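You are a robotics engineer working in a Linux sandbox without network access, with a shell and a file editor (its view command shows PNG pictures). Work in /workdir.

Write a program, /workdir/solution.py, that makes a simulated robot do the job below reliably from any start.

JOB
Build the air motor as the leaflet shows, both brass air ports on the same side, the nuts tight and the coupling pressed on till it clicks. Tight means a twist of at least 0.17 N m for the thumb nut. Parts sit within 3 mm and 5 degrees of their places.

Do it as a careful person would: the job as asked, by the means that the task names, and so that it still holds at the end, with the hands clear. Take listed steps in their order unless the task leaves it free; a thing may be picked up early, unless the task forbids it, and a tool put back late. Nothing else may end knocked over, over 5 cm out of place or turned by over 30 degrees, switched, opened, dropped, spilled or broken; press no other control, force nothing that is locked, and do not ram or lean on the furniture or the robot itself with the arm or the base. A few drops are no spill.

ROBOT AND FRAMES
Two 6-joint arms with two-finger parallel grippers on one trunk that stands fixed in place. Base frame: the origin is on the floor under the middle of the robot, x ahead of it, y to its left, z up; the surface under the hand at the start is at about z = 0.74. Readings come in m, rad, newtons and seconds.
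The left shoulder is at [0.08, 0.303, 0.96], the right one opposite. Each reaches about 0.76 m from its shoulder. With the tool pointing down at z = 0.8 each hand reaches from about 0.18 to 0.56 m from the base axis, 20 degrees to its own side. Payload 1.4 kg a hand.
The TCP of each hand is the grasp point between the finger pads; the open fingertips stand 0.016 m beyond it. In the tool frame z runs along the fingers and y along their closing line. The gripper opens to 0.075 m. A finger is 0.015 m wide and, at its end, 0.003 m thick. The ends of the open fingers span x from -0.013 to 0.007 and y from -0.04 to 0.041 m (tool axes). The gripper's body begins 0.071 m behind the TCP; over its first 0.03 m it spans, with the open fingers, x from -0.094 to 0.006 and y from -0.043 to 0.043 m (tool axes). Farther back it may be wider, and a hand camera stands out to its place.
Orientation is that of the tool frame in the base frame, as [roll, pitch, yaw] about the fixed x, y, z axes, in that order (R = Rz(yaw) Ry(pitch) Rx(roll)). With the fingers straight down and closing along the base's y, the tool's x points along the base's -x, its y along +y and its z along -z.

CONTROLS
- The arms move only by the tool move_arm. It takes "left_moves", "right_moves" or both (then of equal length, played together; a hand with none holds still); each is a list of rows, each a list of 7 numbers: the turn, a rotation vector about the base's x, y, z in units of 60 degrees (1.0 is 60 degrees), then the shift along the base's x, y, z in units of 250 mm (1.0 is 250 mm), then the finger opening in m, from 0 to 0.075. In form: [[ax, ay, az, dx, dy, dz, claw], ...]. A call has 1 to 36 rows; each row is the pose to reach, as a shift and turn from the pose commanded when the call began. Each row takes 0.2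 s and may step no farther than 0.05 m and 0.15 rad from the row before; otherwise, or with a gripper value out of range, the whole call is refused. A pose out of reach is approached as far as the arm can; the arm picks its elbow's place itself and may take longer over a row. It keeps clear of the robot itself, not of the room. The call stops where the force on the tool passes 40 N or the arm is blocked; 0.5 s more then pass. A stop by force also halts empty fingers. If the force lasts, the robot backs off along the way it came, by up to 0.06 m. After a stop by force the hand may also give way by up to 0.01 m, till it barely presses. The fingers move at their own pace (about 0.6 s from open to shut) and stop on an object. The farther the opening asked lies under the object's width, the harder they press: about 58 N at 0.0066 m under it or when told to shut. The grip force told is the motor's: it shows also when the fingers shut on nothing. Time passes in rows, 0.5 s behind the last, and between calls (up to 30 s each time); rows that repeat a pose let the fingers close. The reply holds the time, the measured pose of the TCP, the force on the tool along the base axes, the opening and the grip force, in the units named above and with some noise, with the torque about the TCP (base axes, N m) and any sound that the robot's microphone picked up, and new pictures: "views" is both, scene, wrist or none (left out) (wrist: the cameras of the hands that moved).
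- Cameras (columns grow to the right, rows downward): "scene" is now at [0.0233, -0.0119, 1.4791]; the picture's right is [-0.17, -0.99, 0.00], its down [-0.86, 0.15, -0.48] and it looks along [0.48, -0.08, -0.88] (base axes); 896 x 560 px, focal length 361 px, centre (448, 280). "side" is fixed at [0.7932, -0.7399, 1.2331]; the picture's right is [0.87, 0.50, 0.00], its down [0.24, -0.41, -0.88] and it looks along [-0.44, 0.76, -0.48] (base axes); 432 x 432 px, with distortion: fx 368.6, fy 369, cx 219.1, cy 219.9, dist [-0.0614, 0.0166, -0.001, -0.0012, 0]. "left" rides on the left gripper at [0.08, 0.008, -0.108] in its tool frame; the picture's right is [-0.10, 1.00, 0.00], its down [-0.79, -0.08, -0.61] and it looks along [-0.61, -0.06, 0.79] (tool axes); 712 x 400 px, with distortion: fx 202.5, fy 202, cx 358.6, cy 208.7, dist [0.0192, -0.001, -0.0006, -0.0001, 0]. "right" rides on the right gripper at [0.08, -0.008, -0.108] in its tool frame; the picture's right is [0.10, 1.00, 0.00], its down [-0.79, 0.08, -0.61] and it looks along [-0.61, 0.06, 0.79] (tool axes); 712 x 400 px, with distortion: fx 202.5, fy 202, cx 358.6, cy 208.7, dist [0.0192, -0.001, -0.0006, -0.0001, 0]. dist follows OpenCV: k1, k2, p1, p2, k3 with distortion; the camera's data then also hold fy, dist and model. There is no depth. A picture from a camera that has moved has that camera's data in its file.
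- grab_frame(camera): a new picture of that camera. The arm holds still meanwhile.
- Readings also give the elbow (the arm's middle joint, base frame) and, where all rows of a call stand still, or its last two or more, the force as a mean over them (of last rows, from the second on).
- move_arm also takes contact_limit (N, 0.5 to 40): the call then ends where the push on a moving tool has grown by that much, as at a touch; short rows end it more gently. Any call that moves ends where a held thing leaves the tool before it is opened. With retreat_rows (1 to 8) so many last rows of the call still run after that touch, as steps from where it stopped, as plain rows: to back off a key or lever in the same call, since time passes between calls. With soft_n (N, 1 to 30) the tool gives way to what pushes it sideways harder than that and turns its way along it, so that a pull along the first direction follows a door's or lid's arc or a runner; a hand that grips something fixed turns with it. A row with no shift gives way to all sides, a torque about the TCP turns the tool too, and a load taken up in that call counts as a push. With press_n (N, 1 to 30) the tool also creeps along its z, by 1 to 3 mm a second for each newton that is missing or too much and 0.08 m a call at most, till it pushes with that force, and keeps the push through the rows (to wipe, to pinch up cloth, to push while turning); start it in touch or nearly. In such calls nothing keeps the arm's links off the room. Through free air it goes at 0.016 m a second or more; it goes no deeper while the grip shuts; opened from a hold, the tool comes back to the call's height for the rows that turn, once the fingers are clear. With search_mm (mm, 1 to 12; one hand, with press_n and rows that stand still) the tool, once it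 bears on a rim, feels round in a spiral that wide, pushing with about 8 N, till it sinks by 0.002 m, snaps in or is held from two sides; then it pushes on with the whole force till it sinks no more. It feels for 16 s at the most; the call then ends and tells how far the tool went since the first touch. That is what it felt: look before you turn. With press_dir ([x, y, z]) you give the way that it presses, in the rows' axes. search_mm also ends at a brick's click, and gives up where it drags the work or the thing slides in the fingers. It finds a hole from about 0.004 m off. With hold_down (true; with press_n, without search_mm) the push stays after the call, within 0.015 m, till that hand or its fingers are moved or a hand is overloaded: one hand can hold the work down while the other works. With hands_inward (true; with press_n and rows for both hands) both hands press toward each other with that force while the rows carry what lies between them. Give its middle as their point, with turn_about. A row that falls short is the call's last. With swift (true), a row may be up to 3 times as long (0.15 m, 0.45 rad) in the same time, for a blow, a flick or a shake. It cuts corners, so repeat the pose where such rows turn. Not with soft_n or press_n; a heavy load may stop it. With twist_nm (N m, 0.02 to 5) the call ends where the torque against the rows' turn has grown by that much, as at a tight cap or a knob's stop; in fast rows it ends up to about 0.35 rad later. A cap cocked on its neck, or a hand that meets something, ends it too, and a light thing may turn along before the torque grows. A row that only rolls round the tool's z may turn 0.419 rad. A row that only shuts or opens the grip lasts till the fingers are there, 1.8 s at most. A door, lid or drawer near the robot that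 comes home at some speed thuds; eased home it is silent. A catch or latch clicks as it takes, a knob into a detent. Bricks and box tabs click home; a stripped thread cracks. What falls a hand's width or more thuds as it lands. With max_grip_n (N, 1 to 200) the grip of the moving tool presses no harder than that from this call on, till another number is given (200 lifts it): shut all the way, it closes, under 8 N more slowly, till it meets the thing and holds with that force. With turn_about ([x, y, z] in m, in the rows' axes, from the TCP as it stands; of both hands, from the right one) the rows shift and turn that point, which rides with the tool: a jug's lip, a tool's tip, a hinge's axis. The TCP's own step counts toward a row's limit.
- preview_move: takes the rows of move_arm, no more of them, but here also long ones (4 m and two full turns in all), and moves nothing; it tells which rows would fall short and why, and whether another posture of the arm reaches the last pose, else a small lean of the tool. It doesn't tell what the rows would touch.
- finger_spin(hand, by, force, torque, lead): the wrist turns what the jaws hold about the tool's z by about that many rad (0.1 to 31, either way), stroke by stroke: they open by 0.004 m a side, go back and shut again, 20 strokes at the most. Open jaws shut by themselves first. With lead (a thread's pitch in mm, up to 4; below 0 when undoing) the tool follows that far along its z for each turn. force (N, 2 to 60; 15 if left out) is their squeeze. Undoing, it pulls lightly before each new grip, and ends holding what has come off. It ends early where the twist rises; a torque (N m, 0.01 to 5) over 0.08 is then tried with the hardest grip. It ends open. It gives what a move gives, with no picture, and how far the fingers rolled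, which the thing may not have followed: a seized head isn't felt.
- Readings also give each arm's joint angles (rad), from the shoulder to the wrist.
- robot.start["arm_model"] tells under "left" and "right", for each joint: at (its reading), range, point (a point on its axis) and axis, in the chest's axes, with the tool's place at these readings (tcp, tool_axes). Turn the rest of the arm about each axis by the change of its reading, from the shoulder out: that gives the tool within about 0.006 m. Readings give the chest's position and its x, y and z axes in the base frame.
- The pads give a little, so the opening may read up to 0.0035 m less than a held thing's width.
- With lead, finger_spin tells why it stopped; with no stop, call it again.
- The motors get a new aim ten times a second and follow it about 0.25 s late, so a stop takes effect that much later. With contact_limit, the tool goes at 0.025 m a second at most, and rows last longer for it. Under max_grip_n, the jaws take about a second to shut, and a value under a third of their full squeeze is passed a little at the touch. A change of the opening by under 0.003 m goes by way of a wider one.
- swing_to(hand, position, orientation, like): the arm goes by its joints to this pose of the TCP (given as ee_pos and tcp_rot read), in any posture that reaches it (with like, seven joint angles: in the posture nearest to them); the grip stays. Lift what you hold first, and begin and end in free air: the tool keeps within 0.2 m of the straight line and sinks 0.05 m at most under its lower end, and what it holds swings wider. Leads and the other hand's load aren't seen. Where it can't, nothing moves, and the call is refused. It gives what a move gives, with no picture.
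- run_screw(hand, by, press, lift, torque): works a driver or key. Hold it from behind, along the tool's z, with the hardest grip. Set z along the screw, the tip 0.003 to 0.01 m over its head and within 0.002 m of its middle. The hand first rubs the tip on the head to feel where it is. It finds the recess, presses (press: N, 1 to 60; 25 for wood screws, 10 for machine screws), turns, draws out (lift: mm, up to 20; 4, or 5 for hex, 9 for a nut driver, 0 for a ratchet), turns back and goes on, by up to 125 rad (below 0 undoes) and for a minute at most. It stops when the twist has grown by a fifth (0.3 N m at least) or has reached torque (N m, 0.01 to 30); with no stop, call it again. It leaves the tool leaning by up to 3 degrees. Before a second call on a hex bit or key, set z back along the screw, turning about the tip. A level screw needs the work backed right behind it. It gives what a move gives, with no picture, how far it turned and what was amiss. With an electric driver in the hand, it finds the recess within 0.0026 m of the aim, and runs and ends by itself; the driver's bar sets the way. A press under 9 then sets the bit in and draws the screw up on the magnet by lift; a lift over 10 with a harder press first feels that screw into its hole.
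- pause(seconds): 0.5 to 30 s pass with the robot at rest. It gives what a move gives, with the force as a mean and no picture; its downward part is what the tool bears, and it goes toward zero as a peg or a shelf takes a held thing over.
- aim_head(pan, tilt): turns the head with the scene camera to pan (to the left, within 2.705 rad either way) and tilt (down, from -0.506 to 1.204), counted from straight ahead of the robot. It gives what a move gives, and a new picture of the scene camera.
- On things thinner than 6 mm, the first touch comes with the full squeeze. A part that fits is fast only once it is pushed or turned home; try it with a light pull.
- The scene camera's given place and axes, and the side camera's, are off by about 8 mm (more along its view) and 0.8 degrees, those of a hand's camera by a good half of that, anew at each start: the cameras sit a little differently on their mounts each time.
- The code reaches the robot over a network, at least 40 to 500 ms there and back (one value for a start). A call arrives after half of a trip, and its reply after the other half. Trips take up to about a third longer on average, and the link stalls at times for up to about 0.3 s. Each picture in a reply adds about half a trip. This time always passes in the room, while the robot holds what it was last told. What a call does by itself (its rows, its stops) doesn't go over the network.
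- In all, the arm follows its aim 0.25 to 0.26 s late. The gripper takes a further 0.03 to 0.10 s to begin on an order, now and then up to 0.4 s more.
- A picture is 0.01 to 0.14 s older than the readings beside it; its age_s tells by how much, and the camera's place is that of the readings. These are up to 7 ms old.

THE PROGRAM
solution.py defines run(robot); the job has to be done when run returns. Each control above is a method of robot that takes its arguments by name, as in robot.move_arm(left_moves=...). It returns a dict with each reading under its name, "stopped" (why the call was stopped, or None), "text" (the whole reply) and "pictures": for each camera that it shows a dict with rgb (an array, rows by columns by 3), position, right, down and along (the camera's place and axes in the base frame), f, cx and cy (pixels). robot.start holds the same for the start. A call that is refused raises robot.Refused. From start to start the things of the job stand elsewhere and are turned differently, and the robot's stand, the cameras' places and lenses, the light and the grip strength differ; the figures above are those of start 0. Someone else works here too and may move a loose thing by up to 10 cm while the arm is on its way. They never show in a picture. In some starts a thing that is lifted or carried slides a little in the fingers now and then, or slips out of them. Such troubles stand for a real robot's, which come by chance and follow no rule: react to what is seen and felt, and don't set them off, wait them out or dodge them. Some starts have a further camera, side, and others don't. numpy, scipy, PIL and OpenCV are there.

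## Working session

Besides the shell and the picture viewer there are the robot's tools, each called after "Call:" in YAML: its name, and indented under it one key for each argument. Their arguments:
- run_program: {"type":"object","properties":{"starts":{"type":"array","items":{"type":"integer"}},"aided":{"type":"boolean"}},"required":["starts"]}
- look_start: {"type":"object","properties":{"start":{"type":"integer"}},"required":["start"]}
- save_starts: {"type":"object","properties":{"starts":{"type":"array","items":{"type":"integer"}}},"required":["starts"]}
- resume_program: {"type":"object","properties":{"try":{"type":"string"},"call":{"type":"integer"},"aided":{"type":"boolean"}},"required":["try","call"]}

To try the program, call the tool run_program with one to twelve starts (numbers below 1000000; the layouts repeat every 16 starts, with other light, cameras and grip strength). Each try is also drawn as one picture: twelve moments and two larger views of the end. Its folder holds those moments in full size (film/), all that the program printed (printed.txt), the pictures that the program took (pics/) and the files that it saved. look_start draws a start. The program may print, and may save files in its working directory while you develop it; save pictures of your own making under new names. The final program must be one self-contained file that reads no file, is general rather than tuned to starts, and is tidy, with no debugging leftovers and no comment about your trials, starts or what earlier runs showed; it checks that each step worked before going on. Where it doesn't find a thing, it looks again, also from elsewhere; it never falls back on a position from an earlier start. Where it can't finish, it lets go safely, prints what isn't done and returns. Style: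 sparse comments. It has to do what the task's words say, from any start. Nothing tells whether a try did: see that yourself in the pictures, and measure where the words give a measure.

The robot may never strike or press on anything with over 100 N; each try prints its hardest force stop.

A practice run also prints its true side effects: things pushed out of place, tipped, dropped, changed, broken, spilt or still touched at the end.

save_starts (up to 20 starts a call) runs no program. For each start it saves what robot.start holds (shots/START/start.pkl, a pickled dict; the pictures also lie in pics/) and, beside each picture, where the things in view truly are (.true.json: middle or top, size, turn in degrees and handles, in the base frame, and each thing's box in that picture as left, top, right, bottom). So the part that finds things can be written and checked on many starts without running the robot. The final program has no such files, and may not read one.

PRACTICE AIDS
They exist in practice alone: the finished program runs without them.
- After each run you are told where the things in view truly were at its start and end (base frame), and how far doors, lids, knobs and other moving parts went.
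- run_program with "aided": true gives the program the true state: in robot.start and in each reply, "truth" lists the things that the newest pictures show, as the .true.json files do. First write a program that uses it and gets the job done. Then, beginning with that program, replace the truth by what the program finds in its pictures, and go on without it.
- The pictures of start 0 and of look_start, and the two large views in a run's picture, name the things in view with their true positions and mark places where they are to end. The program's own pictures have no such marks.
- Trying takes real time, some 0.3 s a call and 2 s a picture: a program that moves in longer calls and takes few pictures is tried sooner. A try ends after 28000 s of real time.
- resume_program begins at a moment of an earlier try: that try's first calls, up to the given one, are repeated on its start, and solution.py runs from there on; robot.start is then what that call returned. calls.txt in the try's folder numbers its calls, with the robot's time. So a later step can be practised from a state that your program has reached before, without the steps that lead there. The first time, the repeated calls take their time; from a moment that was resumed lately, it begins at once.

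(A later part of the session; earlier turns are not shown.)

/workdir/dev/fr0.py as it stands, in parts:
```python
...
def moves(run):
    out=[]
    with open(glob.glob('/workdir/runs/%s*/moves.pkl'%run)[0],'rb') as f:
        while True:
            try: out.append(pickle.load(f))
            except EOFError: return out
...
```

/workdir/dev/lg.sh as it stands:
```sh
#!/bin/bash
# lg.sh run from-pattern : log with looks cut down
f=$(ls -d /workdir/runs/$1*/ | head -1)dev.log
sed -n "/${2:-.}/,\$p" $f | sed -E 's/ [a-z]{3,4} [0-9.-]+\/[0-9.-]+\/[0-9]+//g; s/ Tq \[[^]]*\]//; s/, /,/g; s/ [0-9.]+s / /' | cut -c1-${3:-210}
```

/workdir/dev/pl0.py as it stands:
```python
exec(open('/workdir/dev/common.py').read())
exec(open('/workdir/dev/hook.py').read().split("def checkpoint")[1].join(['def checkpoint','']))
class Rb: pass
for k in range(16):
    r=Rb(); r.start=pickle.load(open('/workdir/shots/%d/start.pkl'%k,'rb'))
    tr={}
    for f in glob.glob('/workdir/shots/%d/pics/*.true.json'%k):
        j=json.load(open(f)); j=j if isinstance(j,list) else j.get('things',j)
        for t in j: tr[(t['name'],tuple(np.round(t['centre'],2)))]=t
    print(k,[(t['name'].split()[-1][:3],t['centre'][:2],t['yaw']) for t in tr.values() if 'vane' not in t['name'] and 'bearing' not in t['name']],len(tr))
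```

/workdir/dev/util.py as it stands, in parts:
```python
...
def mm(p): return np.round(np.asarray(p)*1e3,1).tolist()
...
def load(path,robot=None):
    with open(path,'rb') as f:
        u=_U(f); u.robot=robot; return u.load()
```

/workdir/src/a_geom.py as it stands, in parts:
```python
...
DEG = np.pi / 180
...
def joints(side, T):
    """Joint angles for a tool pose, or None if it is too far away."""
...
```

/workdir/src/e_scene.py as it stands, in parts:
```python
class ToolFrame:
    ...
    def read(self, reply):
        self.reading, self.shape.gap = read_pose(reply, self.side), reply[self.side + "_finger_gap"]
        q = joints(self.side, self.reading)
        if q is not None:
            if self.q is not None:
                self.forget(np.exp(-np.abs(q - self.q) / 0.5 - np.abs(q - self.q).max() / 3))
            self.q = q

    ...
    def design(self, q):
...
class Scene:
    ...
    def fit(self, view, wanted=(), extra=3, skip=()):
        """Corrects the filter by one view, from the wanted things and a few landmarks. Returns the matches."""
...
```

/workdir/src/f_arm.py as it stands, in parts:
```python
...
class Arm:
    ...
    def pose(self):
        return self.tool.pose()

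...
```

```bash
cd /workdir; cat dev/util.py dev/common.py dev/mont.py; ls runs; python3 dev/pl0.py | cut -c1-260; cat shots/0/pics/000_scene.true.json | head -60
```

```text
def draw(v,outs,s=2,box=None):
    im=cv2.resize(v.rgb[...,::-1],None,fx=s,fy=s,interpolation=cv2.INTER_CUBIC)
    for o,rel in outs:
        for p,w in zip(v.pixels(apply(rel,o.P)),o.weight): cv2.circle(im,tuple(np.round(((p+0.5)*s-0.5)*16).astype(int).tolist()),8*(s>3)+4,(0,0,255) if w>=1 else (0,255,255),-1,cv2.LINE_AA,4)
    return im if box is None else im[box[1]*s:box[3]*s,box[0]*s:box[2]*s]
def truth(r):
    T={}
    for t in r['truth']: T.setdefault(t['name'].split()[-1],[]).append(t)
    return T
def f6(d): return np.round(np.asarray(d)*[1e3,1e3,1e3,57.3,57.3,57.3],1).tolist()
def mm(p): return np.round(np.asarray(p)*1e3,1).tolist()
def show(T): return '%s yaw %.1f lean %.1f'%(mm(T[:3,3]),heading(T)/DEG,lean(T)/DEG)
class Fx:
    def __init__(s,T,shape=None,name=''): s.T=T; s.shape=shape; s.name=name
    def pose(s): return s.T
import pickle,io,time,json,os
class _P(pickle.Pickler):
    def persistent_id(s,o):
        if isinstance(o,Shape): return 'shape:'+[k for k,v in SHAPES.items() if v is o][0]
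        if type(o).__name__=='Spy': return 'robot:'
        if isinstance(o,type) and globals().get(o.__name__) is o and o.__module__==Scene.__module__: return 'class:'+o.__name__
        if isinstance(o,View): o.maps={}; o.__dict__.pop('oriented',None); o.__dict__.pop('tone',None)
class _U(pickle.Unpickler):
    robot=None
    def persistent_load(s,p):
        k,n=p.split(':'); return SHAPES[n] if k=='shape' else globals()[n] if k=='class' else s.robot
def save(o,path):
    with open(path,'wb') as f: _P(f).dump(o)
def load(path,robot=None):
    with open(path,'rb') as f:
        u=_U(f); u.robot=robot; return u.load()
import sys,pickle,json,glob,time,os
import numpy as np
np.set_printoptions(precision=3,suppress=True,linewidth=170)
for f in sorted(glob.glob('/workdir/src/*.py')): exec(compile(open(f).read(),f,'exec'))
exec(compile(open('/workdir/dev/util.py').read(),'util','exec'))
import sys,cv2,numpy as np,glob
# mont.py run n1 n2 ... [box=x0,y0,x1,y1 in original px] [s=scale] [raw=1] [c=cols]
run=glob.glob('/workdir/runs/%s*'%sys.argv[1])[0]; o=dict(a.split('=') for a in sys.argv[2:] if '=' in a); ns=[int(a) for a in sys.argv[2:] if '=' not in a]
box=[int(v) for v in o.get('box','276,120,436,260').split(',')]; s=float(o.get('s',3)); c=int(o.get('c',3)); ims=[]
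for n in ns:
    if 'raw' in o:
        p=sorted(glob.glob(run+'/raw%04d.png'%n))[0]; im=cv2.imread(p); k=1
    else: im=cv2.imread(run+'/o%04d.jpg'%n); k=2
    im=cv2.resize(im[box[1]*k:box[3]*k,box[0]*k:box[2]*k],None,fx=s/k,fy=s/k,interpolation=cv2.INTER_CUBIC if s>=k else cv2.INTER_AREA)
    if 'g' in o: im=(255*(im/255.)**float(o['g'])).astype(np.uint8)
    cv2.putText(im,str(n),(4,14),0,0.5,(255,255,255)); ims.append(im)
while len(ims)%c: ims.append(ims[0]*0)
cv2.imwrite('/workdir/w/a.png',np.vstack([np.hstack(ims[i:i+c]) for i in range(0,len(ims),c)]))
002_start0
003_start12
004_start12
005_start12
006_start12
007_start12
008_start12
009_start1
009_start12
009_start2
010_start1
010_start2
011_start0
011_start12
011_start2
011_start9
012_start0
012_start11
012_start12
0 [('bas', [0.398, -0.231], 7.0), ('cyl', [0.491, -0.011], -147.0), ('rot', [0.643, 0.226], -76.0), ('pla', [0.235, -0.333], 13.0), ('nut', [0.624, -0.144], -10.0), ('nut', [0.628, -0.325], -129.0), ('cou', [0.392, -0.086], 109.0)] 13
1 [('bas', [0.563, 0.148], -137.0), ('cyl', [0.368, 0.055], -166.0), ('rot', [0.362, 0.214], 114.0), ('pla', [0.439, -0.362], 23.0), ('nut', [0.53, 0.041], -114.0), ('nut', [0.41, -0.084], -117.0), ('cou', [0.631, 0.292], 84.0)] 13
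2 [('bas', [0.485, 0.132], -140.0), ('cyl', [0.543, 0.45], -132.0), ('rot', [0.581, 0.177], -74.0), ('pla', [0.333, 0.025], -19.0), ('nut', [0.632, 0.02], 140.0), ('nut', [0.351, -0.122], 20.0), ('cou', [0.607, 0.295], -59.0)] 13
3 [('bas', [0.469, 0.176], -123.0), ('cyl', [0.357, 0.1], 72.0), ('rot', [0.384, 0.301], 124.0), ('pla', [0.501, -0.305], -34.0), ('nut', [0.411, -0.13], 176.0), ('nut', [0.505, -0.138], -20.0), ('cou', [0.759, 0.297], 156.0)] 13
4 [('bas', [0.547, 0.023], 19.0), ('cyl', [0.367, 0.156], -72.0), ('rot', [0.381, 0.283], 139.0), ('pla', [0.427, -0.051], -164.0), ('nut', [0.436, -0.251], -169.0), ('nut', [0.267, -0.066], -32.0), ('cou', [0.41, 0.346], 3.0)] 13
5 [('bas', [0.408, 0.246], 79.0), ('cyl', [0.303, 0.403], -7.0), ('rot', [0.26, 0.231], -134.0), ('pla', [0.334, 0.122], 117.0), ('nut', [0.575, 0.225], -76.0), ('nut', [0.604, 0.003], 15.0), ('cou', [0.587, 0.388], -66.0)] 13
6 [('bas', [0.691, 0.292], -123.0), ('cyl', [0.451, 0.045], -160.0), ('rot', [0.433, 0.223], 90.0), ('pla', [0.267, -0.016], 77.0), ('nut', [0.334, -0.184], 69.0), ('nut', [0.587, -0.335], -92.0), ('cou', [0.338, 0.042], -179.0)] 13
7 [('bas', [0.504, -0.004], -161.0), ('cyl', [0.542, 0.105], -1.0), ('rot', [0.362, 0.329], 73.0), ('pla', [0.409, -0.201], -102.0), ('nut', [0.477, -0.291], 66.0), ('nut', [0.617, -0.362], 103.0), ('cou', [0.686, 0.227], -179.0)] 13
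8 [('bas', [0.423, 0.248], 56.0), ('cyl', [0.426, -0.067], -51.0), ('rot', [0.537, 0.116], -54.0), ('pla', [0.414, -0.292], -35.0), ('nut', [0.627, -0.122], -146.0), ('nut', [0.5, -0.207], -168.0), ('cou', [0.364, 0.063], 130.0)] 13
9 [('bas', [0.583, -0.276], 114.0), ('cyl', [0.368, -0.187], -91.0), ('rot', [0.589, 0.004], -167.0), ('pla', [0.437, -0.417], 158.0), ('nut', [0.257, -0.292], -161.0), ('nut', [0.464, -0.099], 123.0), ('cou', [0.423, 0.04], 1.0)] 13
10 [('bas', [0.415, 0.008], -118.0), ('cyl', [0.325, 0.196], -126.0), ('rot', [0.487, 0.294], -174.0), ('pla', [0.461, 0.124], -92.0), ('nut', [0.561, -0.199], -33.0), ('nut', [0.634, 0.186], -35.0), ('cou', [0.42, 0.217], 22.0), ('lea', [0.633, 0.397], -44.0)
11 [('bas', [0.386, -0.144], -15.0), ('cyl', [0.433, 0.088], -44.0), ('rot', [0.532, 0.09], 129.0), ('pla', [0.609, -0.336], 78.0), ('nut', [0.364, -0.392], -43.0), ('nut', [0.472, -0.001], -87.0), ('cou', [0.341, 0.37], 110.0)] 13
12 [('bas', [0.499, 0.009], -44.0), ('cyl', [0.289, 0.104], 127.0), ('rot', [0.39, 0.257], -169.0), ('pla', [0.421, -0.207], -56.0), ('nut', [0.587, -0.023], 18.0), ('nut', [0.584, -0.184], -39.0), ('cou', [0.397, 0.091], 20.0)] 13
13 [('bas', [0.522, 0.094], -121.0), ('cyl', [0.413, 0.268], -79.0), ('rot', [0.623, 0.336], 121.0), ('pla', [0.315, -0.152], -126.0), ('nut', [0.588, -0.206], 85.0), ('nut', [0.58, -0.113], 32.0), ('cou', [0.303, 0.168], 154.0)] 13
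14 [('bas', [0.496, 0.078], 125.0), ('cyl', [0.322, 0.198], -87.0), ('rot', [0.427, 0.269], 119.0), ('pla', [0.345, 0.081], -9.0), ('nut', [0.434, -0.06], 4.0), ('nut', [0.453, -0.181], 11.0), ('cou', [0.617, 0.253], 119.0)] 13
15 [('bas', [0.503, 0.047], -1.0), ('cyl', [0.39, 0.286], 170.0), ('rot', [0.43, 0.401], -75.0), ('pla', [0.377, -0.01], -18.0), ('nut', [0.382, -0.079], -178.0), ('nut', [0.604, -0.136], 94.0), ('cou', [0.463, 0.218], 100.0)] 13
{"time_s": 0.0, "things": [{"name": "motor base", "centre": [0.398, -0.231, 0.781], "size": [0.08, 0.057, 0.082], "yaw": 7.0, "tilt": 0, "foot_top_z": [0.74, 0.822], "box": [500, 248, 524, 294]}, {"name": "motor cylinder", "centre": [0.491, -0.011, 0.76], "size": [0.08, 0.057, 0.04], "yaw": -147.0, "tilt": 0, "foot_top_z": [0.74, 0.78], "box": [401, 238, 426, 269]}, {"name": "slotted rotor", "centre": [0.643, 0.226, 0.779], "size": [0.036, 0.036, 0.077], "yaw": -76.0, "tilt": 0, "foot_top_z": [0.74, 0.817], "box": [301, 200, 321, 225]}, {"name": "end plate", "centre": [0.235, -0.333, 0.747], "size": [0.08, 0.054, 0.014], "yaw": 13.0, "tilt": 0, "foot_top_z": [0.74, 0.754], "box": [564, 320, 591, 355]}, {"name": "ball bearing", "centre": [0.525, 0.145, 0.77], "size": [0.026, 0.026, 0.008], "yaw": -90.0, "tilt": 0, "foot_top_z": [0.766, 0.774], "box": [340, 243, 351, 254]}, {"name": "ball bearing", "centre": [0.525, 0.095, 0.77], "size": [0.026, 0.026, 0.008], "yaw": -90.0, "tilt": 0, "foot_top_z": [0.766, 0.774], "box": [361, 241, 373, 251]}, {"name": "fibre vane", "centre": [0.52, -0.2, 0.765], "size": [0.011, 0.003, 0.039], "yaw": 0.0, "tilt": 0, "foot_top_z": [0.746, 0.785]}, {"name": "fibre vane", "centre": [0.52, -0.24, 0.765], "size": [0.011, 0.003, 0.039], "yaw": 0.0, "tilt": 0, "foot_top_z": [0.746, 0.785]}, {"name":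 "fibre vane", "centre": [0.52, -0.28, 0.765], "size": [0.011, 0.003, 0.039], "yaw": 0.0, "tilt": 0, "foot_top_z": [0.746, 0.785]}, {"name": "fibre vane", "centre": [0.52, -0.32, 0.765], "size": [0.011, 0.003, 0.039], "yaw": 0.0, "tilt": 0, "foot_top_z": [0.746, 0.785]}, {"name": "thumb nut", "centre": [0.624, -0.144, 0.753], "size": [0.024, 0.024, 0.026], "yaw": -10.0, "tilt": 0, "foot_top_z": [0.74, 0.766], "box": [454, 200, 463, 212]}, {"name": "thumb nut", "centre": [0.628, -0.325, 0.753], "size": [0.024, 0.024, 0.026], "yaw": -129.0, "tilt": 0, "foot_top_z": [0.74, 0.766], "box": [521, 190, 531, 202]}, {"name": "drive coupling", "centre": [0.392, -0.086, 0.756], "size": [0.022, 0.022, 0.032], "yaw": 109.0, "tilt": 0, "foot_top_z": [0.74, 0.772], "box": [447, 281, 457, 294]}]}
```

View /workdir/start0/pics/000_scene.png

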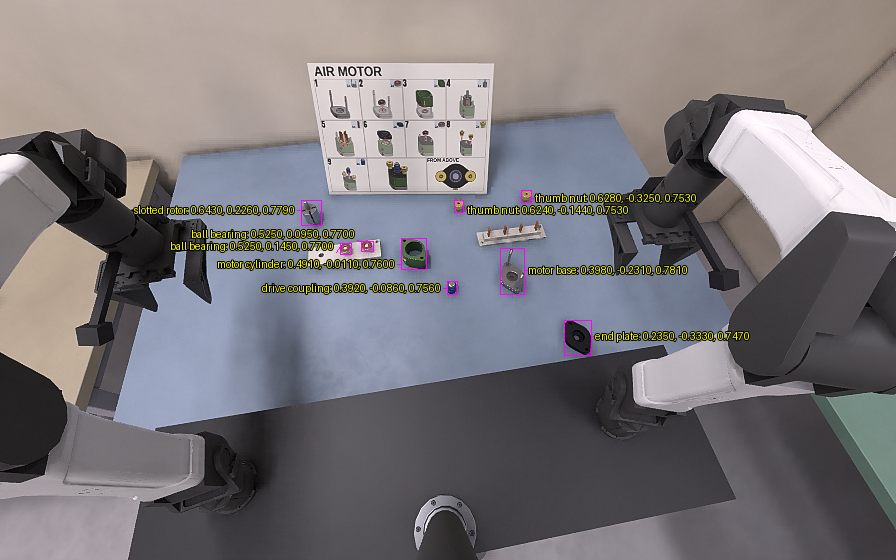

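```bash
cd /workdir; dev/lg.sh 012_start12 "PLAN bearing" 260; echo; dev/lg.sh 012_start0 "PLAN bearing" 260 | head -40; ls runs/012_start12 | head -80 | tr '\n' ' '
```

```text
  25   37.5 PLAN bearing left 1.78 [525.3,145.8,786.6] yaw 74.0 lean 180.0 [280.1,-40.1,772.5] yaw 114.8 lean 180.0
  28   46.9   look l bear* 0.64/0.49/5  | dbea [1.7,-0.6,-0.7,0.5,0.1,-0.3] Ebe[0.5,-0.1,-0.0] z26-34
  31   49.7   look l bear* 0.64/0.47/2  | dbea [0.2,-0.1,0.2,0.0,0.0,0.0] Ebe[0.6,-0.1,-0.0] z26-34
  33   52.1   at grip [0.0,0.1,-0.3]
  34   52.1   look l bear* 0.69/0.45/1  | dbea [0.9,0.0,0.5,0.0,0.0,-0.1] Ebe[0.6,-0.0,-0.0] z26-34
  35   54.0 closed 0.0248 55.7
  36   55.1   lifted bearing [1.2,-1.0,4.8] read-cmd [-1.5,0.9,-5.5] F [6.8,-2.4,-2.3] gap 0.0248
  37   55.1   look l bear* 0.77/0.42/3  | dbea [0.7,-0.2,0.3,-0.0,-0.2,-0.2] Ebe[0.8,0.6,0.6] z45-54
  39   58.7   look l bear* 0.77/0.50/1 base* 0.80/0.75/3  | dbea [0.1,0.0,-0.0,0.0,0.2,-0.0] Ebe[-0.4,0.9,0.8] z93-101 Eba[0.1,0.7,0.0] z0-82 y-0
  43   63.0   look l bear* 0.67/0.52/0 base* 0.79/0.34/3  | dbea [0.0,-0.0,-0.0,-0.1,-0.0,-0.0] Ebe[-0.6,0.3,-0.0] z21-29 Eba[-0.0,0.7,0.0] z0-82 y-0
  48   69.0 ENTER bearing [0.0,0.0] before [0.6,-0.0,0.4] after [0.1,0.2,-3.1] h 6.6 read-cmd [0.6,-0.7,4.7] F [-0.2,-0.6,1.8] gap 0.0248
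  49   69.9 push 0 h 6.58023933217633 read-cmd [0.5,-0.7,4.7] F [-0.8,0.4,1.7] gap 0.0248
  50   69.9   look l bear* 0.60/0.50/0 base* 0.74/0.32/1  | dbea [-0.3,-0.0,0.1,0.0,-0.0,0.0] Ebe[-0.6,0.9,0.9] z14-23 Eba[-0.1,0.7,0.0] z0-82 y-0
  51   71.9 push 2 h 6.77732485790461 read-cmd [2.8,-2.1,9.5] F [0.5,-3.1,3.0] gap 0.0248
  52   72.7 push 5 h 6.355810402066009 read-cmd [4.3,-6.2,15.9] F [0.1,-0.4,5.7] gap 0.0248
  53   73.6 push 10 h 5.652317998383061 read-cmd [9.3,-12.3,26.3] F [-3.1,3.4,11.5] gap 0.0248
  54   74.5 push 15 h 5.142373170722747 read-cmd [13.4,-19.1,36.6] F [-1.3,0.3,14.6] gap 0.0248
  55   74.5   look l bear* 0.60/0.51/0 base* 0.74/0.31/2  | dbea [-0.1,0.0,0.1,-0.1,0.1,0.0] Ebe[-0.6,1.0,0.9] z14-23 Eba[-0.2,0.7,0.0] z0-82 y-0
  56   76.2 push 0 h 8.57380732540014 read-cmd [0.3,-1.3,6.7] F [0.2,-1.4,3.0] gap 0.0248
  57   76.2   look l bear* 0.63/0.51/0 base* 0.76/0.32/1  | dbea [-0.1,0.0,0.1,-0.1,0.1,0.0] Ebe[-0.7,1.1,1.1] z14-23 Eba[-0.2,0.7,0.0] z0-82 y-0
  60   79.8   look l bear* 0.59/0.51/5 base* 0.74/0.35/3  | dbea [-0.3,0.5,3.7,1.0,2.9,0.0] Ebe[-0.6,0.3,-1.8] z9-24 Eba[-0.2,0.7,0.0] z0-82 y-0
  60   79.8 INSPECT bearing True [-0.0,0.3,3.2] yaw 180.0 lean 3.1
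  63   83.5   press 0.0 [-0.5,2.0,-5.8] read-cmd [1.8,-3.0,8.7] F [2.2,-3.8,3.9] gap 0.0145
  64   84.3   press 1.6666666666666667 [-0.6,1.8,-5.3] read-cmd [3.2,-4.9,12.0] F [1.3,-0.9,2.8] gap 0.0146
  65   85.6   <move_arm> ['stops so far: 1,the hardest at 40 N','stopped in row 1 (left hand): the force on the tool passed its limit at 40 N (the readings are from after the stop); the commanded pose is now the measured one']
  65   85.6   press 3.3333333333333335 [0.0,-0.8,-0.2] read-cmd [0.0,0.0,0.0] F [0.0,-0.2,1.0] gap 0.0145
  66   86.5   <move_arm> ['stops so far: 1,the hardest at 40 N']
  66   86.5   press 5.0 [0.4,-0.6,0.6] read-cmd [4.9,-6.8,13.7] F [2.1,-4.4,7.1] gap 0.0145
  67   87.5   <move_arm> ['stops so far: 1,the hardest at 40 N']
  68   88.5   <move_arm> ['stops so far: 1,the hardest at 40 N']
  69   89.6   <move_arm> ['stops so far: 1,the hardest at 40 N']
  70   89.6   look l bear* 0.58/0.56/1 base* 0.68/0.39/16  | dbea [0.9,-0.5,-3.2,-0.1,-1.0,-2.5] Ebe[0.1,0.6,0.3] z8-16 Eba[0.3,0.6,0.0] z0-82 y0
  70   89.6 INSPECT bearing True [0.1,0.0,0.3] yaw 180.0 lean 2.1
  71   92.0   <move_arm> ['stops so far: 1,the hardest at 40 N']
  72   92.8   <move_arm> ['stops so far: 1,the hardest at 40 N']
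  73   93.8   <move_arm> ['stops so far: 1,the hardest at 40 N']
  73   93.8   press 0.0 [-0.3,-0.2,-0.2] read-cmd [1.0,-0.6,1.3] F [1.5,-4.1,0.7] gap 0.0147
  74   94.6   <move_arm> ['stops so far: 1,the hardest at 40 N']
  74   94.6   press 5.0 [-0.6,-0.9,0.5] read-cmd [5.3,-6.2,12.1] F [-2.0,4.0,5.4] gap 0.0147
  75   95.5   <move_arm> ['stops so far: 1,the hardest at 40 N']
  75   95.5   press 10.0 [0.8,-0.2,0.9] read-cmd [8.0,-13.4,22.9] F [3.1,-5.3,10.2] gap 0.0147
  76   96.4   <move_arm> ['stops so far: 1,the hardest at 40 N']
  76   96.4   press 15.0 [-0.4,-1.4,1.9] read-cmd [13.6,-19.1,32.9] F [-2.3,2.7,14.0] gap 0.0147
  77   97.5   <move_arm> ['stops so far: 1,the hardest at 40 N']
  78   98.6   <move_arm> ['stops so far: 1,the hardest at 40 N']
  79   99.6   <move_arm> ['stops so far: 1,the hardest at 40 N']
  80   99.6   look l bear* 0.59/0.58/0 base* 0.71/0.40/1  | dbea [-0.1,-0.4,0.1,-0.8,0.1,-0.4] Ebe[-0.4,0.3,0.1] z8-16 Eba[-0.2,0.4,0.0] z0-82 y-0
  80   99.6 INSPECT bearing True [0.0,0.2,0.0] yaw 180.0 lean 2.1
  80   99.6 CHECKPOINT 80 bearing

  25   34.3 PLAN bearing left 1.90 [524.9,95.3,786.5] yaw -90.0 lean 180.0 [300.9,0.7,772.5] yaw 131.4 lean 180.0
  28   42.9   look l bear* 0.69/0.49/7  | dbea [-1.5,-7.1,-6.4,-1.8,0.9,0.0] Ebe[-0.2,0.1,0.1] z26-34
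  31   45.5   look l  MISS bearing | dbea [0.0,0.0,0.0,0.0,0.0,0.0] Ebe[-0.2,0.1,0.1] z26-34
  33   47.9   at grip [-0.1,0.0,0.6]
  34   47.9   look l  MISS bearing | dbea [0.0,0.0,0.0,0.0,0.0,0.0] Ebe[-0.2,0.1,0.1] z26-34
  35   49.4 closed 0.0246 58.3
  36   50.6   lifted bearing [1.2,-0.5,4.3] read-cmd [-1.7,0.8,-4.8] F [13.1,-3.7,-1.7] gap 0.0246
  37   50.6   look l bear* 0.67/0.48/8  | dbea [-1.4,0.1,2.0,-0.1,0.3,-1.0] Ebe[7.0,0.4,0.9] z46-54
  39   55.6   look l bear* 0.74/0.54/1 base* 0.78/0.66/3  | dbea [0.5,0.0,0.8,0.0,0.0,-0.3] Ebe[1.9,-2.4,-5.1] z92-102 Eba[-0.2,0.2,-0.0] z0-82 y0
  43   59.5   look l base* 0.67/0.36/2 bear* 0.74/0.34/0  | dbea [0.2,-0.0,0.2,0.0,-0.1,-0.1] Ebe[2.1,-2.8,-4.9] z25-34 Eba[-0.2,0.3,-0.0] z0-82 y0
  48   65.3 ENTER bearing [0.0,0.0] before [0.2,-0.4,-0.6] after [-0.6,0.4,-4.8] h 8.3 read-cmd [1.2,0.1,6.6] F [-0.7,1.6,1.9] gap 0.0246
  49   66.2 push 0 h 8.291915057291543 read-cmd [1.2,0.1,6.6] F [-0.1,1.3,2.5] gap 0.0246
  50   66.2   look l base* 0.68/0.36/1 bear* 0.73/0.33/0  | dbea [-0.1,0.0,0.0,0.3,-0.0,-0.1] Ebe[2.2,-2.0,-5.0] z21-29 Eba[-0.1,0.5,0.0] z0-82 y-0
  51   68.0 push 2 h 7.955803465725331 read-cmd [3.1,-1.9,10.5] F [0.4,-1.4,4.0] gap 0.0246
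  52   68.8 push 5 h 7.759404671091152 read-cmd [6.4,-4.5,16.4] F [-2.9,3.9,6.8] gap 0.0246
  53   69.7 push 10 h 7.90486490456721 read-cmd [10.9,-10.3,26.6] F [3.4,-2.3,10.6] gap 0.0246
  54   70.5 push 15 h 7.547173305327282 read-cmd [16.2,-15.8,36.1] F [1.4,-0.1,16.5] gap 0.0246
  55   70.5   look l base* 0.67/0.36/1 bear* 0.73/0.33/0  | dbea [-0.0,0.0,-0.0,0.1,0.1,-0.0] Ebe[2.2,-2.0,-5.0] z20-29 Eba[-0.1,0.5,0.0] z0-82 y-0
  56   72.0 push 0 h 8.427362105539405 read-cmd [1.4,-0.8,6.8] F [-2.4,1.8,2.7] gap 0.0246
  57   72.0   look l base* 0.67/0.36/1 bear* 0.71/0.34/0  | dbea [0.0,0.0,0.0,0.2,-0.1,-0.0] Ebe[2.2,-2.0,-4.9] z21-30 Eba[-0.1,0.6,0.0] z0-82 y-0
  60   75.0   look l base* 0.72/0.36/2 bear* 0.50/0.19/1  | dbea [-0.3,-0.5,2.6,-0.1,-0.1,0.3] Ebe[-0.3,0.4,-3.2] z7-26 Eba[-0.1,0.6,0.0] z0-82 y0
  60   75.0 INSPECT bearing True [-0.0,0.1,1.8] yaw 0.0 lean 0.2
  63   78.7   press 0.0 [-0.2,1.4,-7.1] read-cmd [1.8,-1.6,10.9] F [0.5,-0.6,4.0] gap 0.0144
  64   79.8   press 1.6666666666666667 [-0.6,0.9,-7.0] read-cmd [3.9,-2.8,14.3] F [2.2,-2.2,6.4] gap 0.0144
  65   80.8   press 3.3333333333333335 [-0.1,1.0,-6.8] read-cmd [5.1,-4.8,17.5] F [-3.4,5.0,7.9] gap 0.0144
  66   81.9   press 5.0 [-0.4,0.5,-7.2] read-cmd [7.1,-6.1,21.2] F [2.3,-2.6,9.2] gap 0.0144
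  70   84.8   look l base* 0.69/0.45/1 bear* 0.45/0.21/1  | dbea [-0.2,0.6,1.3,-1.0,0.1,-0.1] Ebe[-0.8,0.2,-1.8] z8-26 Eba[-0.3,0.5,0.0] z0-82 y-0
  70   84.8 INSPECT bearing True [0.1,0.3,3.2] yaw 0.0 lean 1.3
  73   88.9   press 0.0 [-0.7,0.7,-7.8] read-cmd [1.2,-1.6,11.5] F [0.5,-0.8,4.1] gap 0.0145
  74   89.9   press 5.0 [-0.6,0.3,-7.1] read-cmd [6.2,-6.6,21.2] F [2.5,-1.6,8.6] gap 0.0145
  75   91.0   press 10.0 [-0.8,-0.1,-6.3] read-cmd [11.6,-11.9,30.4] F [-1.5,1.3,11.9] gap 0.0144
  76   92.2   press 15.0 [0.2,-0.1,-5.6] read-cmd [16.2,-17.8,39.6] F [-0.8,2.1,18.4] gap 0.0144
  80   95.2   look l base* 0.69/0.47/1 bear* 0.56/0.26/2  | dbea [-0.1,0.1,0.6,-3.4,-1.9,-0.0] Ebe[-1.1,-0.1,-0.4] z8-24 Eba[-0.5,0.4,0.0] z0-82 y-0
  80   95.2 INSPECT bearing True [0.1,0.4,3.6] yaw 0.1 lean 5.0
  80   95.2 CHECKPOINT 80 bearing
calls.txt ck25.pkl ck80.pkl dev.log film film.png moves.pkl o0002.jpg o0005.jpg o0008.jpg o0011.jpg o0014.jpg o0017.jpg o0019.jpg o0025.jpg o0028.jpg o0031.jpg o0034.jpg o0037.jpg o0039.jpg o0043.jpg o0050.jpg o0055.jpg o0057.jpg o0060.jpg o0070.jpg o0080.jpg pics printed.txt raw0002.png raw0005.png raw0008.png raw0011.png raw0014.png raw0017.png raw0019.png raw0025.png raw0028.png raw0031.png raw0034.png raw0037.png raw0039.png raw0043.png raw0050.png raw0055.png raw0057.png raw0060.png raw0070.png raw0080.png solution.py v0002.pkl v0005.pkl v0008.pkl v0011.pkl v0014.pkl v0017.pkl v0019.pkl v0025.pkl v0028.pkl v0031.pkl v0034.pkl v0037.pkl v0039.pkl v0043.pkl v0050.pkl v0055.pkl v0057.pkl v0060.pkl v0070.pkl v0080.pkl 
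```

```bash
cd /workdir; cat dev/err3.py | head -40; cat dev/ba1.py | head -60; python3 dev/mont.py 012_start0 28 31 34 37 box=156,60,556,330 s=2 c=2
```

```text
exec(open('dev/err2.py').read().split("for h in SHOULDER:\n    V=")[0])
exec(open('dev/exlib.py').read().split('def myq')[1].split('def keep')[0].join(['IDX=[0,1,3,4,5,6]\ndef myq','']))
L=pickle.load(open('runs/003_start12/log.pkl','rb'))
for i in range(58,len(L)):
    l=L[i]
    if l['kind']=='move': print(i,np.round(myq('right',l)/DEG,1),np.round((joints('right',read_pose(l,'right'))-myq('right',l))/DEG,2),np.round((np.array(l['right_ee_pos'])-l['cp'])*1e3,1),l['stopped'],l['right_wrist_force'],l['right_joint angles'][2])
h='right'
V=[v for v in B['views'] if v['h']==h]; he=B['he'][h]
u='o m bt br s'.split()
pri=np.r_[np.full(6,4*DEG)*('o' in u),spread(1,0.3)*('m' in u),np.full(3,6*MM)*('bt' in u),np.full(3,0.5*DEG)*('br' in u),np.full(5,5*MM)*('L' in u),np.full(5,0.5*DEG)*('s' in u)]
on=pri>0
def f(y,raw=False):
    x=np.zeros(len(pri)); x[on]=y*pri[on]; r=[]
    for v in V:
        q=v['q']; T=fkp(h,q+x[:6]+sagm(h,q)@x[23:28],x[18:23])
        T=pose(None,SHOULDER[h]+x[12:15])@pose(rot(x[15:18]))@pose(None,-SHOULDER[h])@T
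        T=nudge(T,x[6:12]); U=v['cam']@inv(he)
        r.append(np.r_[U[:3,3]-T[:3,3],rotvec(U[:3,:3]@T[:3,:3].T)])
    r=np.array(r)
    if raw: return r,x
    return np.r_[(r/spread(0.4,0.15)).ravel(),y]
s=least_squares(f,np.zeros(on.sum()),loss='soft_l1');s=least_squares(f,s.x,loss='cauchy'); r,x=f(s.x,True)
for v,e in zip(V,r): print(v['i'],np.round(v['q']/DEG),np.round(e*[1e3,1e3,1e3,57,57,57],1))
print(np.round(x[:6]/DEG,1),x[6:12]*1e3,x[12:15]*1e3,x[15:18]/DEG,x[23:]/DEG)
exec(open('/workdir/dev/common.py').read())
from scipy.spatial import cKDTree
cv2.setNumThreads(1)
D=dict(DIM)
A=pickle.load(open('w/slam_003_start12.pkl','rb')); B4=pickle.load(open('w/slam_004_start12.pkl','rb'))
views=[v for v in A['views'] if len(v['got'])>=2]+[v for v in B4['views'] if v['i'] in(6,15,27,31,60)]
class Fx:
    def __init__(s,T,shape=None,name=''): s.T=T; s.shape=shape; s.name=name
    def pose(s): return s.T
S={n:build(n,D) for n in NAMES}
bodies=[Fx(T,S[n],n) for n,T in A['bodies']]
T0=[b.T.copy() for b in bodies]
for v in views: v['F']=Fx(v['cam']); v['V']=View(v['pic'],v['F'])
free=dict(base='R r a bh pock pd thru stud sx rho'.split(),cylinder='R r a bore ecc sh rho'.split(),plate='R r a ppock ppd ph psh rho'.split(),rotor='shaft stub rtop rr sw si'.split(),
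 nut='ns nh nr nb rho'.split(),coupling='cr ch ct rho'.split(),bearing='br bb red0 red1'.split(),vane=['vw','vt'])
keys=sorted({k for l in free.values() for k in l})
nb=len(bodies); nv=len(views); extra=['cxL','cyL','cxR','cyR']+['fat_'+n for n in free]
N=6*nv+6*nb+len(keys)+len(extra); ex=np.zeros(len(extra)); c0=[v['V'].c.copy() for v in views]
for it in range(7):
    S={n:build(n,D) for n in NAMES}
    Sp={(n,k):build(n,{**D,k:D[k]+0.01}) for n in free for k in free[n]}
    for b in bodies: b.shape=S[b.name]
    H=np.zeros((N,N)); g=np.zeros(N); res={}
    for iv,v in enumerate(views):
        gr=Gripper(); gr.gap=v['gap']; G=Fx(v['F'].T@inv(A['he'][v['h']]),gr); e0=0 if v['h']=='left' else 2
        v['V'].c=c0[iv]+ex[e0:e0+2]
        for ib in v['got']:
            b=bodies[ib]; o=Outline(v['V'],[b],bodies[:-1]+[G])
            if len(o.P)<5: continue
            uv,n,J,w=o.linear(o.rel); off,st=v['V'].edges_near(uv,n,1.3 if it<3 else 1)
            fat=(o.weight>=1)*1.0; fi=extra.index('fat_'+b.name); off=off-fat*ex[fi]
            w=np.minimum(1,w/o.weight)*np.where(o.weight>=1,1,0.5)*st**2/(st**2+20)/(1+(off/0.6)**2)**1.5/0.8**2
            eye=inv(o.rel)[:3,3]; cols=[]
            for k in free[b.name]:
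                Q=Sp[b.name,k].edges(eye)[:,:3]; d,j=cKDTree(Q).query(o.P); dd=(Q[j]-o.P)*(d<0.04*MM)[:,None]
                cols.append((J[:,:3]*dd).sum(1)/0.01)
            JJ=np.c_[-J@adjoint(inv(o.rel)),J,np.array(cols).T,n,fat]
            idx=np.r_[6*iv+np.arange(6),6*nv+6*ib+np.arange(6),[6*nv+6*nb+keys.index(k) for k in free[b.name]],N-len(extra)+e0,N-len(extra)+e0+1,N-len(extra)+fi]
            H[np.ix_(idx,idx)]+=JJ.T@(JJ*w[:,None]); g[idx]+=JJ.T@(w*off)
            res.setdefault(b.name,[]).append((w.sum(),(w*off**2).sum()))
    pr=np.r_[np.tile(spread(20,5),nv),np.concatenate([spread([.3,.3,.03 if b.name not in('vane','bearing') else .3],[.03,.03,1] if b.name not in('vane',) else 1) for b in bodies]),[0.02 if k in('R',) else 1.0 for k in keys],[0.5]*4,[0.15]*len(free)]
    cur=np.r_[np.zeros(6*nv),np.concatenate([twist(T,b.T) for T,b in zip(T0,bodies)]),[D[k]-DIM[k] for k in keys],ex]
    H+=np.diag(1/pr**2); g-=cur/pr**2; x=np.linalg.solve(H,g)*(1.3 if it<5 else 1)
    for iv,v in enumerate(views): v['F'].T=nudge(v['F'].T,x[6*iv:6*iv+6])
    for ib,b in enumerate(bodies): b.T=nudge(b.T,x[6*nv+6*ib:6*nv+6*ib+6])
    for i,k in enumerate(keys): D[k]+=x[6*nv+6*nb+i]
    ex+=x[-len(extra):]
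    print(it,{n:round(float(np.sqrt(np.sum(r,0)[1]/np.sum(r,0)[0])),2) for n,r in res.items()})
sd=np.sqrt(np.diag(np.linalg.inv(H)))
print(' '.join('%s=%.2f(%.2f,was %.1f)'%(k,D[k],sd[6*nv+6*nb+i],DIM[k]) for i,k in enumerate(keys))); print(dict(zip(extra,np.round(ex,2).tolist())))
for T,b in zip(T0,bodies): print(b.name,b.T[:3,3]*1000,np.round(twist(T,b.T)*[1e3,1e3,1e3,57.3,57.3,57.3],2))
C=np.linalg.inv(H)
pickle.dump(dict(D=D,views=[dict(h=v['h'],q=v['q'],cam=v['F'].T,told=v['told'],i=v['i'],cov=C[6*i:6*i+6,6*i:6*i+6],pic=v['pic'],gap=v['gap']) for i,v in enumerate(views)],bodies=[(b.name,b.T) for b in bodies],he=A['he']),open('w/ba1.pkl','wb'))
```

View /workdir/w/a.png

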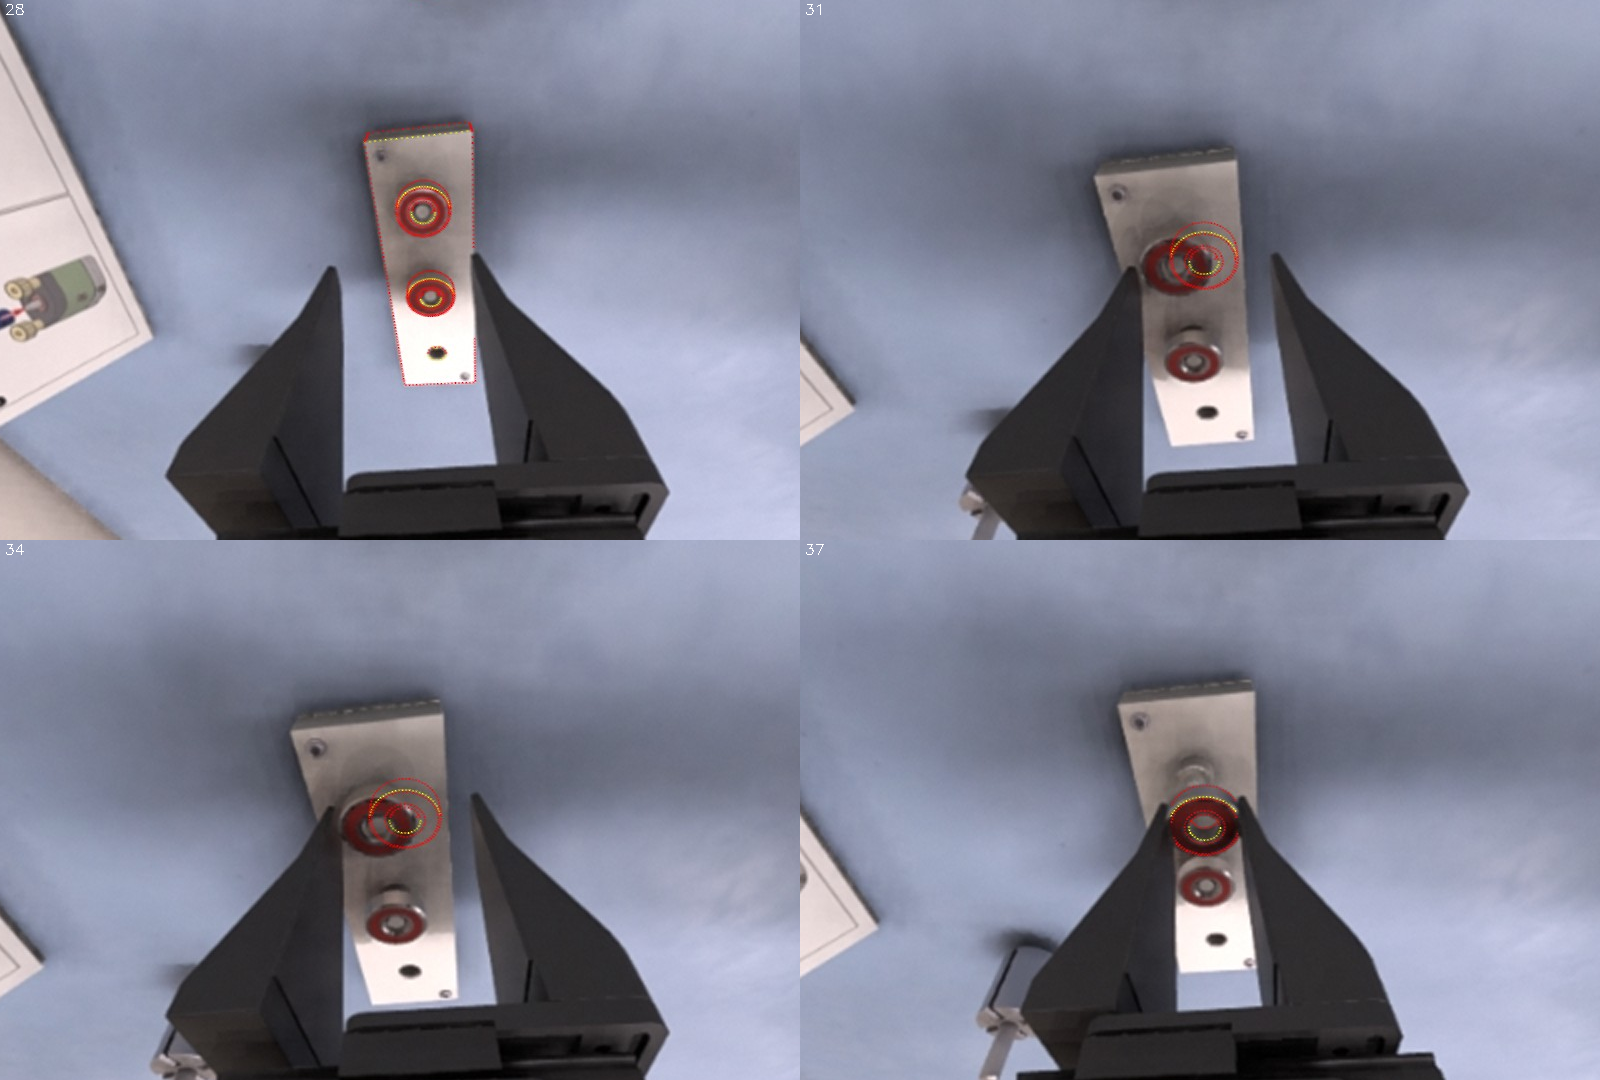

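```bash
cd /workdir; cat > dev/bl0.py <<'EOF'
exec(open('/workdir/dev/common.py').read())
run=glob.glob('runs/%s*'%sys.argv[1])[0]
for n in map(int,sys.argv[2:]):
    sc,view,wanted,kw=load(run+'/v%04d.pkl'%n)
    tool=view.camera.parent; f=sc.filter
    before=tool.pose().copy(); e0=tool.errors.copy()
    i=np.arange(28)[tool.WANDER]+tool.i.start
    f.P[i,i]+=(np.array([.3,.3,.5,2,2,2])*DEG)**2
    found=sc.fit(view,wanted,extra=5)
    print(n,tool.side,np.round(tool.q/DEG,1),'D',np.round(tool.design(tool.q)[1:5,6:10].diagonal(),2),{t.name:round(m.share,2) for t,m in found.items()})
    print('    dq',np.round(tool.design(tool.q)@(tool.errors-e0)[:16]/DEG,2),'total',np.round(tool.design(tool.q)@tool.errors[:16]/DEG,2),'dp',mm(tool.pose()[:3,3]-before[:3,3]))
EOF
python3 dev/bl0.py 012_start0 2 5 28 31 34 37 39 43 50 55 57 60 70 80
```

```text
2 left [-17.9  16.3 103.1  39.8  -3.7 -10. ] D [0.86 0.94 0.42 0.03] {'bearing': np.float64(0.77), 'cylinder': np.float64(0.95), 'base': np.float64(0.91), 'coupling': np.float64(0.89)}
    dq [-0.02 -0.54 -0.62 -3.95  0.96  1.69] total [-0.02 -0.28 -0.38 -3.76  0.99  1.69] dp [-1.4, -5.8, 12.3]
5 right [ 18.   16.4 103.3  40.    3.6   9.8] D [ 0.86  0.94  0.42 -0.03] {'base': np.float64(0.77), 'coupling': np.float64(0.79), 'cylinder': np.float64(0.91), 'nut': np.float64(0.91), 'bearing': np.float64(0.82)}
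    dq [-0.1  -0.28 -0.36 -2.26  0.49 -2.87] total [-0.1  -0.02 -0.13 -2.07  0.46 -2.87] dp [0.1, 1.7, 7.2]
28 left [-18.2  64.7  39.3  80.1  -0.9 106.3] D [ 1.38  0.9  -0.08  0.05] {'bearing': np.float64(0.76), 'cylinder': np.float64(0.82), 'bearing rack': np.float64(0.91)}
    dq [ 0.21 -0.89 -0.61 -0.18  0.03 -0.31] total [ 0.26 -0.9  -0.9  -4.37  1.05  1.4 ] dp [4.4, -0.6, 6.8]
31 left [-18.3  67.4  44.1  74.9  -0.8 106.5] D [ 1.38  0.88 -0.14  0.05] {'bearing': np.float64(0.75), 'bearing rack': np.float64(0.81)}
    dq [-0.11  0.56  0.94  0.49  0.35 -0.04] total [ 0.18 -0.75  0.89 -3.81  1.66  1.49] dp [-9.0, 2.8, -7.4]
34 left [-18.3  67.8  46.   72.4  -0.9 106.4] D [ 1.38  0.87 -0.13  0.05] {'bearing': np.float64(0.73), 'bearing rack': np.float64(0.73)}
    dq [-0.07  0.6   1.02  0.23  0.36 -0.06] total [ 0.22 -0.7   0.98 -4.06  1.68  1.47] dp [-8.8, 3.0, -7.7]
37 left [-18.2  66.3  44.2  74.4  -0.7 107. ] D [ 1.38  0.89 -0.1   0.04] {'bearing': np.float64(0.77), 'bearing rack': np.float64(0.89)}
    dq [-0.06  0.62  0.25  1.07  0.83  0.43] total [ 0.31 -0.43  0.7  -3.92  2.26  1.79] dp [-6.7, 2.6, -7.3]
39 left [-48.3  43.6  76.6  66.5  -1.2  -0.4] D [ 1.15  0.84 -0.19  0.01] {'bearing': np.float64(0.73), 'cylinder': np.float64(0.95), 'plate': np.float64(0.91), 'base': np.float64(0.78), 'coupling': np.float64(0.85), 'bearing rack': np.float64(0.94)}
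    dq [-0.36  0.37  0.28 -0.09 -0.22  0.73] total [-0.03 -0.48  0.43 -4.82  1.57  2.09] dp [-3.7, 1.8, -4.0]
43 left [-48.4  49.3  82.5  53.8  -1.2  -0.5] D [ 1.17  0.78 -0.17  0.01] {'plate': np.float64(0.94), 'base': np.float64(0.67), 'cylinder': np.float64(0.92), 'bearing': np.float64(0.73), 'bearing rack': np.float64(0.94)}
    dq [ 0.07  0.05  0.27 -0.13 -0.08 -0.08] total [-0.   -0.36  0.18 -4.82  1.09  2.14] dp [-0.7, 1.4, -0.5]
50 left [-48.4  49.9  82.6  52.8  -1.2  -0.5] D [ 1.17  0.77 -0.16  0.01] {'plate': np.float64(0.95), 'base': np.float64(0.68), 'cylinder': np.float64(0.92), 'bearing': np.float64(0.73), 'bearing rack': np.float64(0.95)}
    dq [-0.01  0.05  0.14 -0.03 -0.05 -0.01] total [-0.   -0.24  0.34 -5.12  0.96  2.07] dp [-0.7, 0.7, -0.9]
55 left [-48.4  50.2  82.3  53.3  -1.2  -0.5] D [ 1.18  0.77 -0.17  0.01] {'plate': np.float64(0.95), 'base': np.float64(0.66), 'cylinder': np.float64(0.93), 'bearing': np.float64(0.72), 'bearing rack': np.float64(0.94)}
    dq [-0.01  0.02 -0.04 -0.08 -0.1  -0.01] total [-0.02 -0.27  0.16 -5.18  0.85  2.06] dp [0.2, -0.5, -0.1]
57 left [-48.6  50.2  82.1  53.3  -0.9  -0.2] D [ 1.18  0.77 -0.17  0.01] {'plate': np.float64(0.95), 'base': np.float64(0.67), 'cylinder': np.float64(0.93), 'bearing': np.float64(0.72), 'bearing rack': np.float64(0.95)}
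    dq [ 0.01  0.01  0.13 -0.02 -0.04 -0.08] total [ 0.02 -0.29  0.26 -5.13  0.86  1.97] dp [-0.4, 0.7, -0.6]
60 left [-48.3  48.6  82.   55.2  -0.3  -0.4] D [ 1.17  0.78 -0.17  0.  ] {'plate': np.float64(0.94), 'base': np.float64(0.72), 'bearing': np.float64(0.53), 'cylinder': np.float64(0.94), 'bearing rack': np.float64(0.95)}
    dq [-0.19  0.05  0.11 -0.15  0.14  0.  ] total [-0.19 -0.25  0.32 -5.25  0.99  2.  ] dp [-0.8, -0.4, -0.9]
70 left [-48.3  46.9  82.1  55.9  -1.1  -0.5] D [ 1.16  0.8  -0.15  0.01] {'plate': np.float64(0.92), 'base': np.float64(0.69), 'bearing': np.float64(0.52), 'cylinder': np.float64(0.93), 'bearing rack': np.float64(0.94)}
    dq [ 0.02 -0.07  0.06  0.05  0.02  0.01] total [-0.14 -0.26  0.25 -5.07  0.98  2.  ] dp [-0.0, 0.5, 0.2]
80 left [-48.3  47.   81.8  56.   -1.4  -0.4] D [ 1.16  0.8  -0.15  0.01] {'plate': np.float64(0.91), 'base': np.float64(0.69), 'bearing': np.float64(0.54), 'cylinder': np.float64(0.93), 'bearing rack': np.float64(0.94)}
    dq [ 0.03 -0.03  0.09 -0.05 -0.1  -0.01] total [-0.13 -0.31  0.27 -5.06  0.89  2.04] dp [-0.2, 0.2, -0.2]
```

```bash
cd /workdir; ls runs/012_start0/pics | head -50 | tr '\n' ' '; cat runs/012_start0/pics/$(ls runs/012_start0/pics | grep json | grep -v true | sed -n 8p); echo; sed -n 24,36p runs/012_start0/calls.txt | cut -c1-200; python3 - <<'EOF'
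exec(open('/workdir/dev/common.py').read())
f=open('runs/012_start0/moves.pkl','rb'); M=[]
try:
    while 1: M.append(pickle.load(f))
except EOFError: pass
for m in M:
    if 24<m['n']<38: print(m['n'],m['side'],mm(m['cmd'][:3,3]),mm(m['read'][:3,3]),np.round(joints(m['side'],m['cmd'])/DEG,1),np.round(joints(m['side'],m['read'])/DEG,1),m['F'])
EOF
```

```text
000_left.json 000_left.png 000_right.json 000_right.png 000_scene.json 000_scene.png 000_side.json 000_side.png 002_left.json 002_left.png 006_right.json 006_right.png 010_right.json 010_right.png 014_right.json 014_right.png 017_right.json 017_right.png 021_right.json 021_right.png 024_right.json 024_right.png 031_right.json 031_right.png 035_left.json 035_left.png 039_left.json 039_left.png 042_left.json 042_left.png 046_left.json 046_left.png 048_left.json 048_left.png 053_left.json 053_left.png 061_left.json 061_left.png 067_left.json 067_left.png 070_left.json 070_left.png 073_left.json 073_left.png 085_left.json 085_left.png 097_left.json 097_left.png {"position": [0.3237, -0.2045, 0.882], "right": [0.2914, 0.9562, -0.029], "down": [0.7805, -0.2202, 0.5851], "along": [0.553, -0.1931, -0.8104], "f": 202.5, "cx": 358.6, "cy": 208.7, "fy": 202.0, "dist": [0.0192, -0.001, -0.0006, -0.0001, 0], "model": "radial", "age_s": 0.017}
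24 34.3 s move_arm
25 34.4 s grab_frame
26 39.5 s move_arm
27 42.9 s move_arm
28 43.0 s grab_frame
29 44.7 s move_arm
30 45.5 s move_arm
31 45.6 s grab_frame
32 46.8 s move_arm
33 47.9 s move_arm
34 48.0 s grab_frame
35 49.4 s move_arm
36 50.6 s move_arm
26 right [240.4, -433.4, 951.0] [241.2, -433.5, 950.2] [-29.6   0.  111.7  70.7  -1.   32.8] [-29.6   0.2 111.7  70.5  -0.9  32.7] [0.1, 0.1, -1.7]
27 left [525.8, 99.4, 827.4] [527.0, 98.9, 832.3] [-18.2  65.4  38.9  80.4  -1.1 106.6] [-18.2  64.7  39.3  80.1  -0.9 106.3] [2.5, -1.1, 1.7]
29 left [520.1, 100.2, 796.6] [518.3, 101.1, 798.4] [-18.4  67.4  42.1  77.1  -0.9 106.8] [-18.3  66.4  43.7  76.5  -0.9 106.4] [-11.5, 5.4, -0.6]
30 left [519.9, 100.3, 786.4] [519.8, 100.8, 787.7] [-18.4  67.8  43.7  75.1  -0.9 106.8] [-18.3  67.4  44.1  74.9  -0.8 106.5] [-1.2, 0.0, 1.3]
32 left [519.9, 99.9, 779.3] [521.7, 100.4, 783.0] [-18.4  68.2  44.4  73.9  -0.9 106.8] [-18.3  67.9  44.3  74.   -0.9 106.5] [-0.9, 0.3, 0.9]
33 left [518.5, 99.9, 773.7] [519.8, 100.3, 776.2] [-18.5  68.1  46.   72.5  -0.9 106.9] [-18.3  67.8  46.   72.4  -0.9 106.4] [-12.6, 5.1, 1.7]
35 left [518.5, 99.9, 773.7] [526.3, 100.2, 775.6] [-18.5  68.1  46.   72.5  -0.9 106.9] [-18.2  67.1  47.5  69.8  -0.7 106.9] [-2.8, 1.7, 0.4]
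36 left [527.1, 99.7, 801.4] [525.4, 100.5, 796.6] [-18.2  65.7  44.3  74.3  -0.8 106.9] [-18.2  66.3  44.2  74.4  -0.7 107. ] [13.1, -3.7, -1.7]
```

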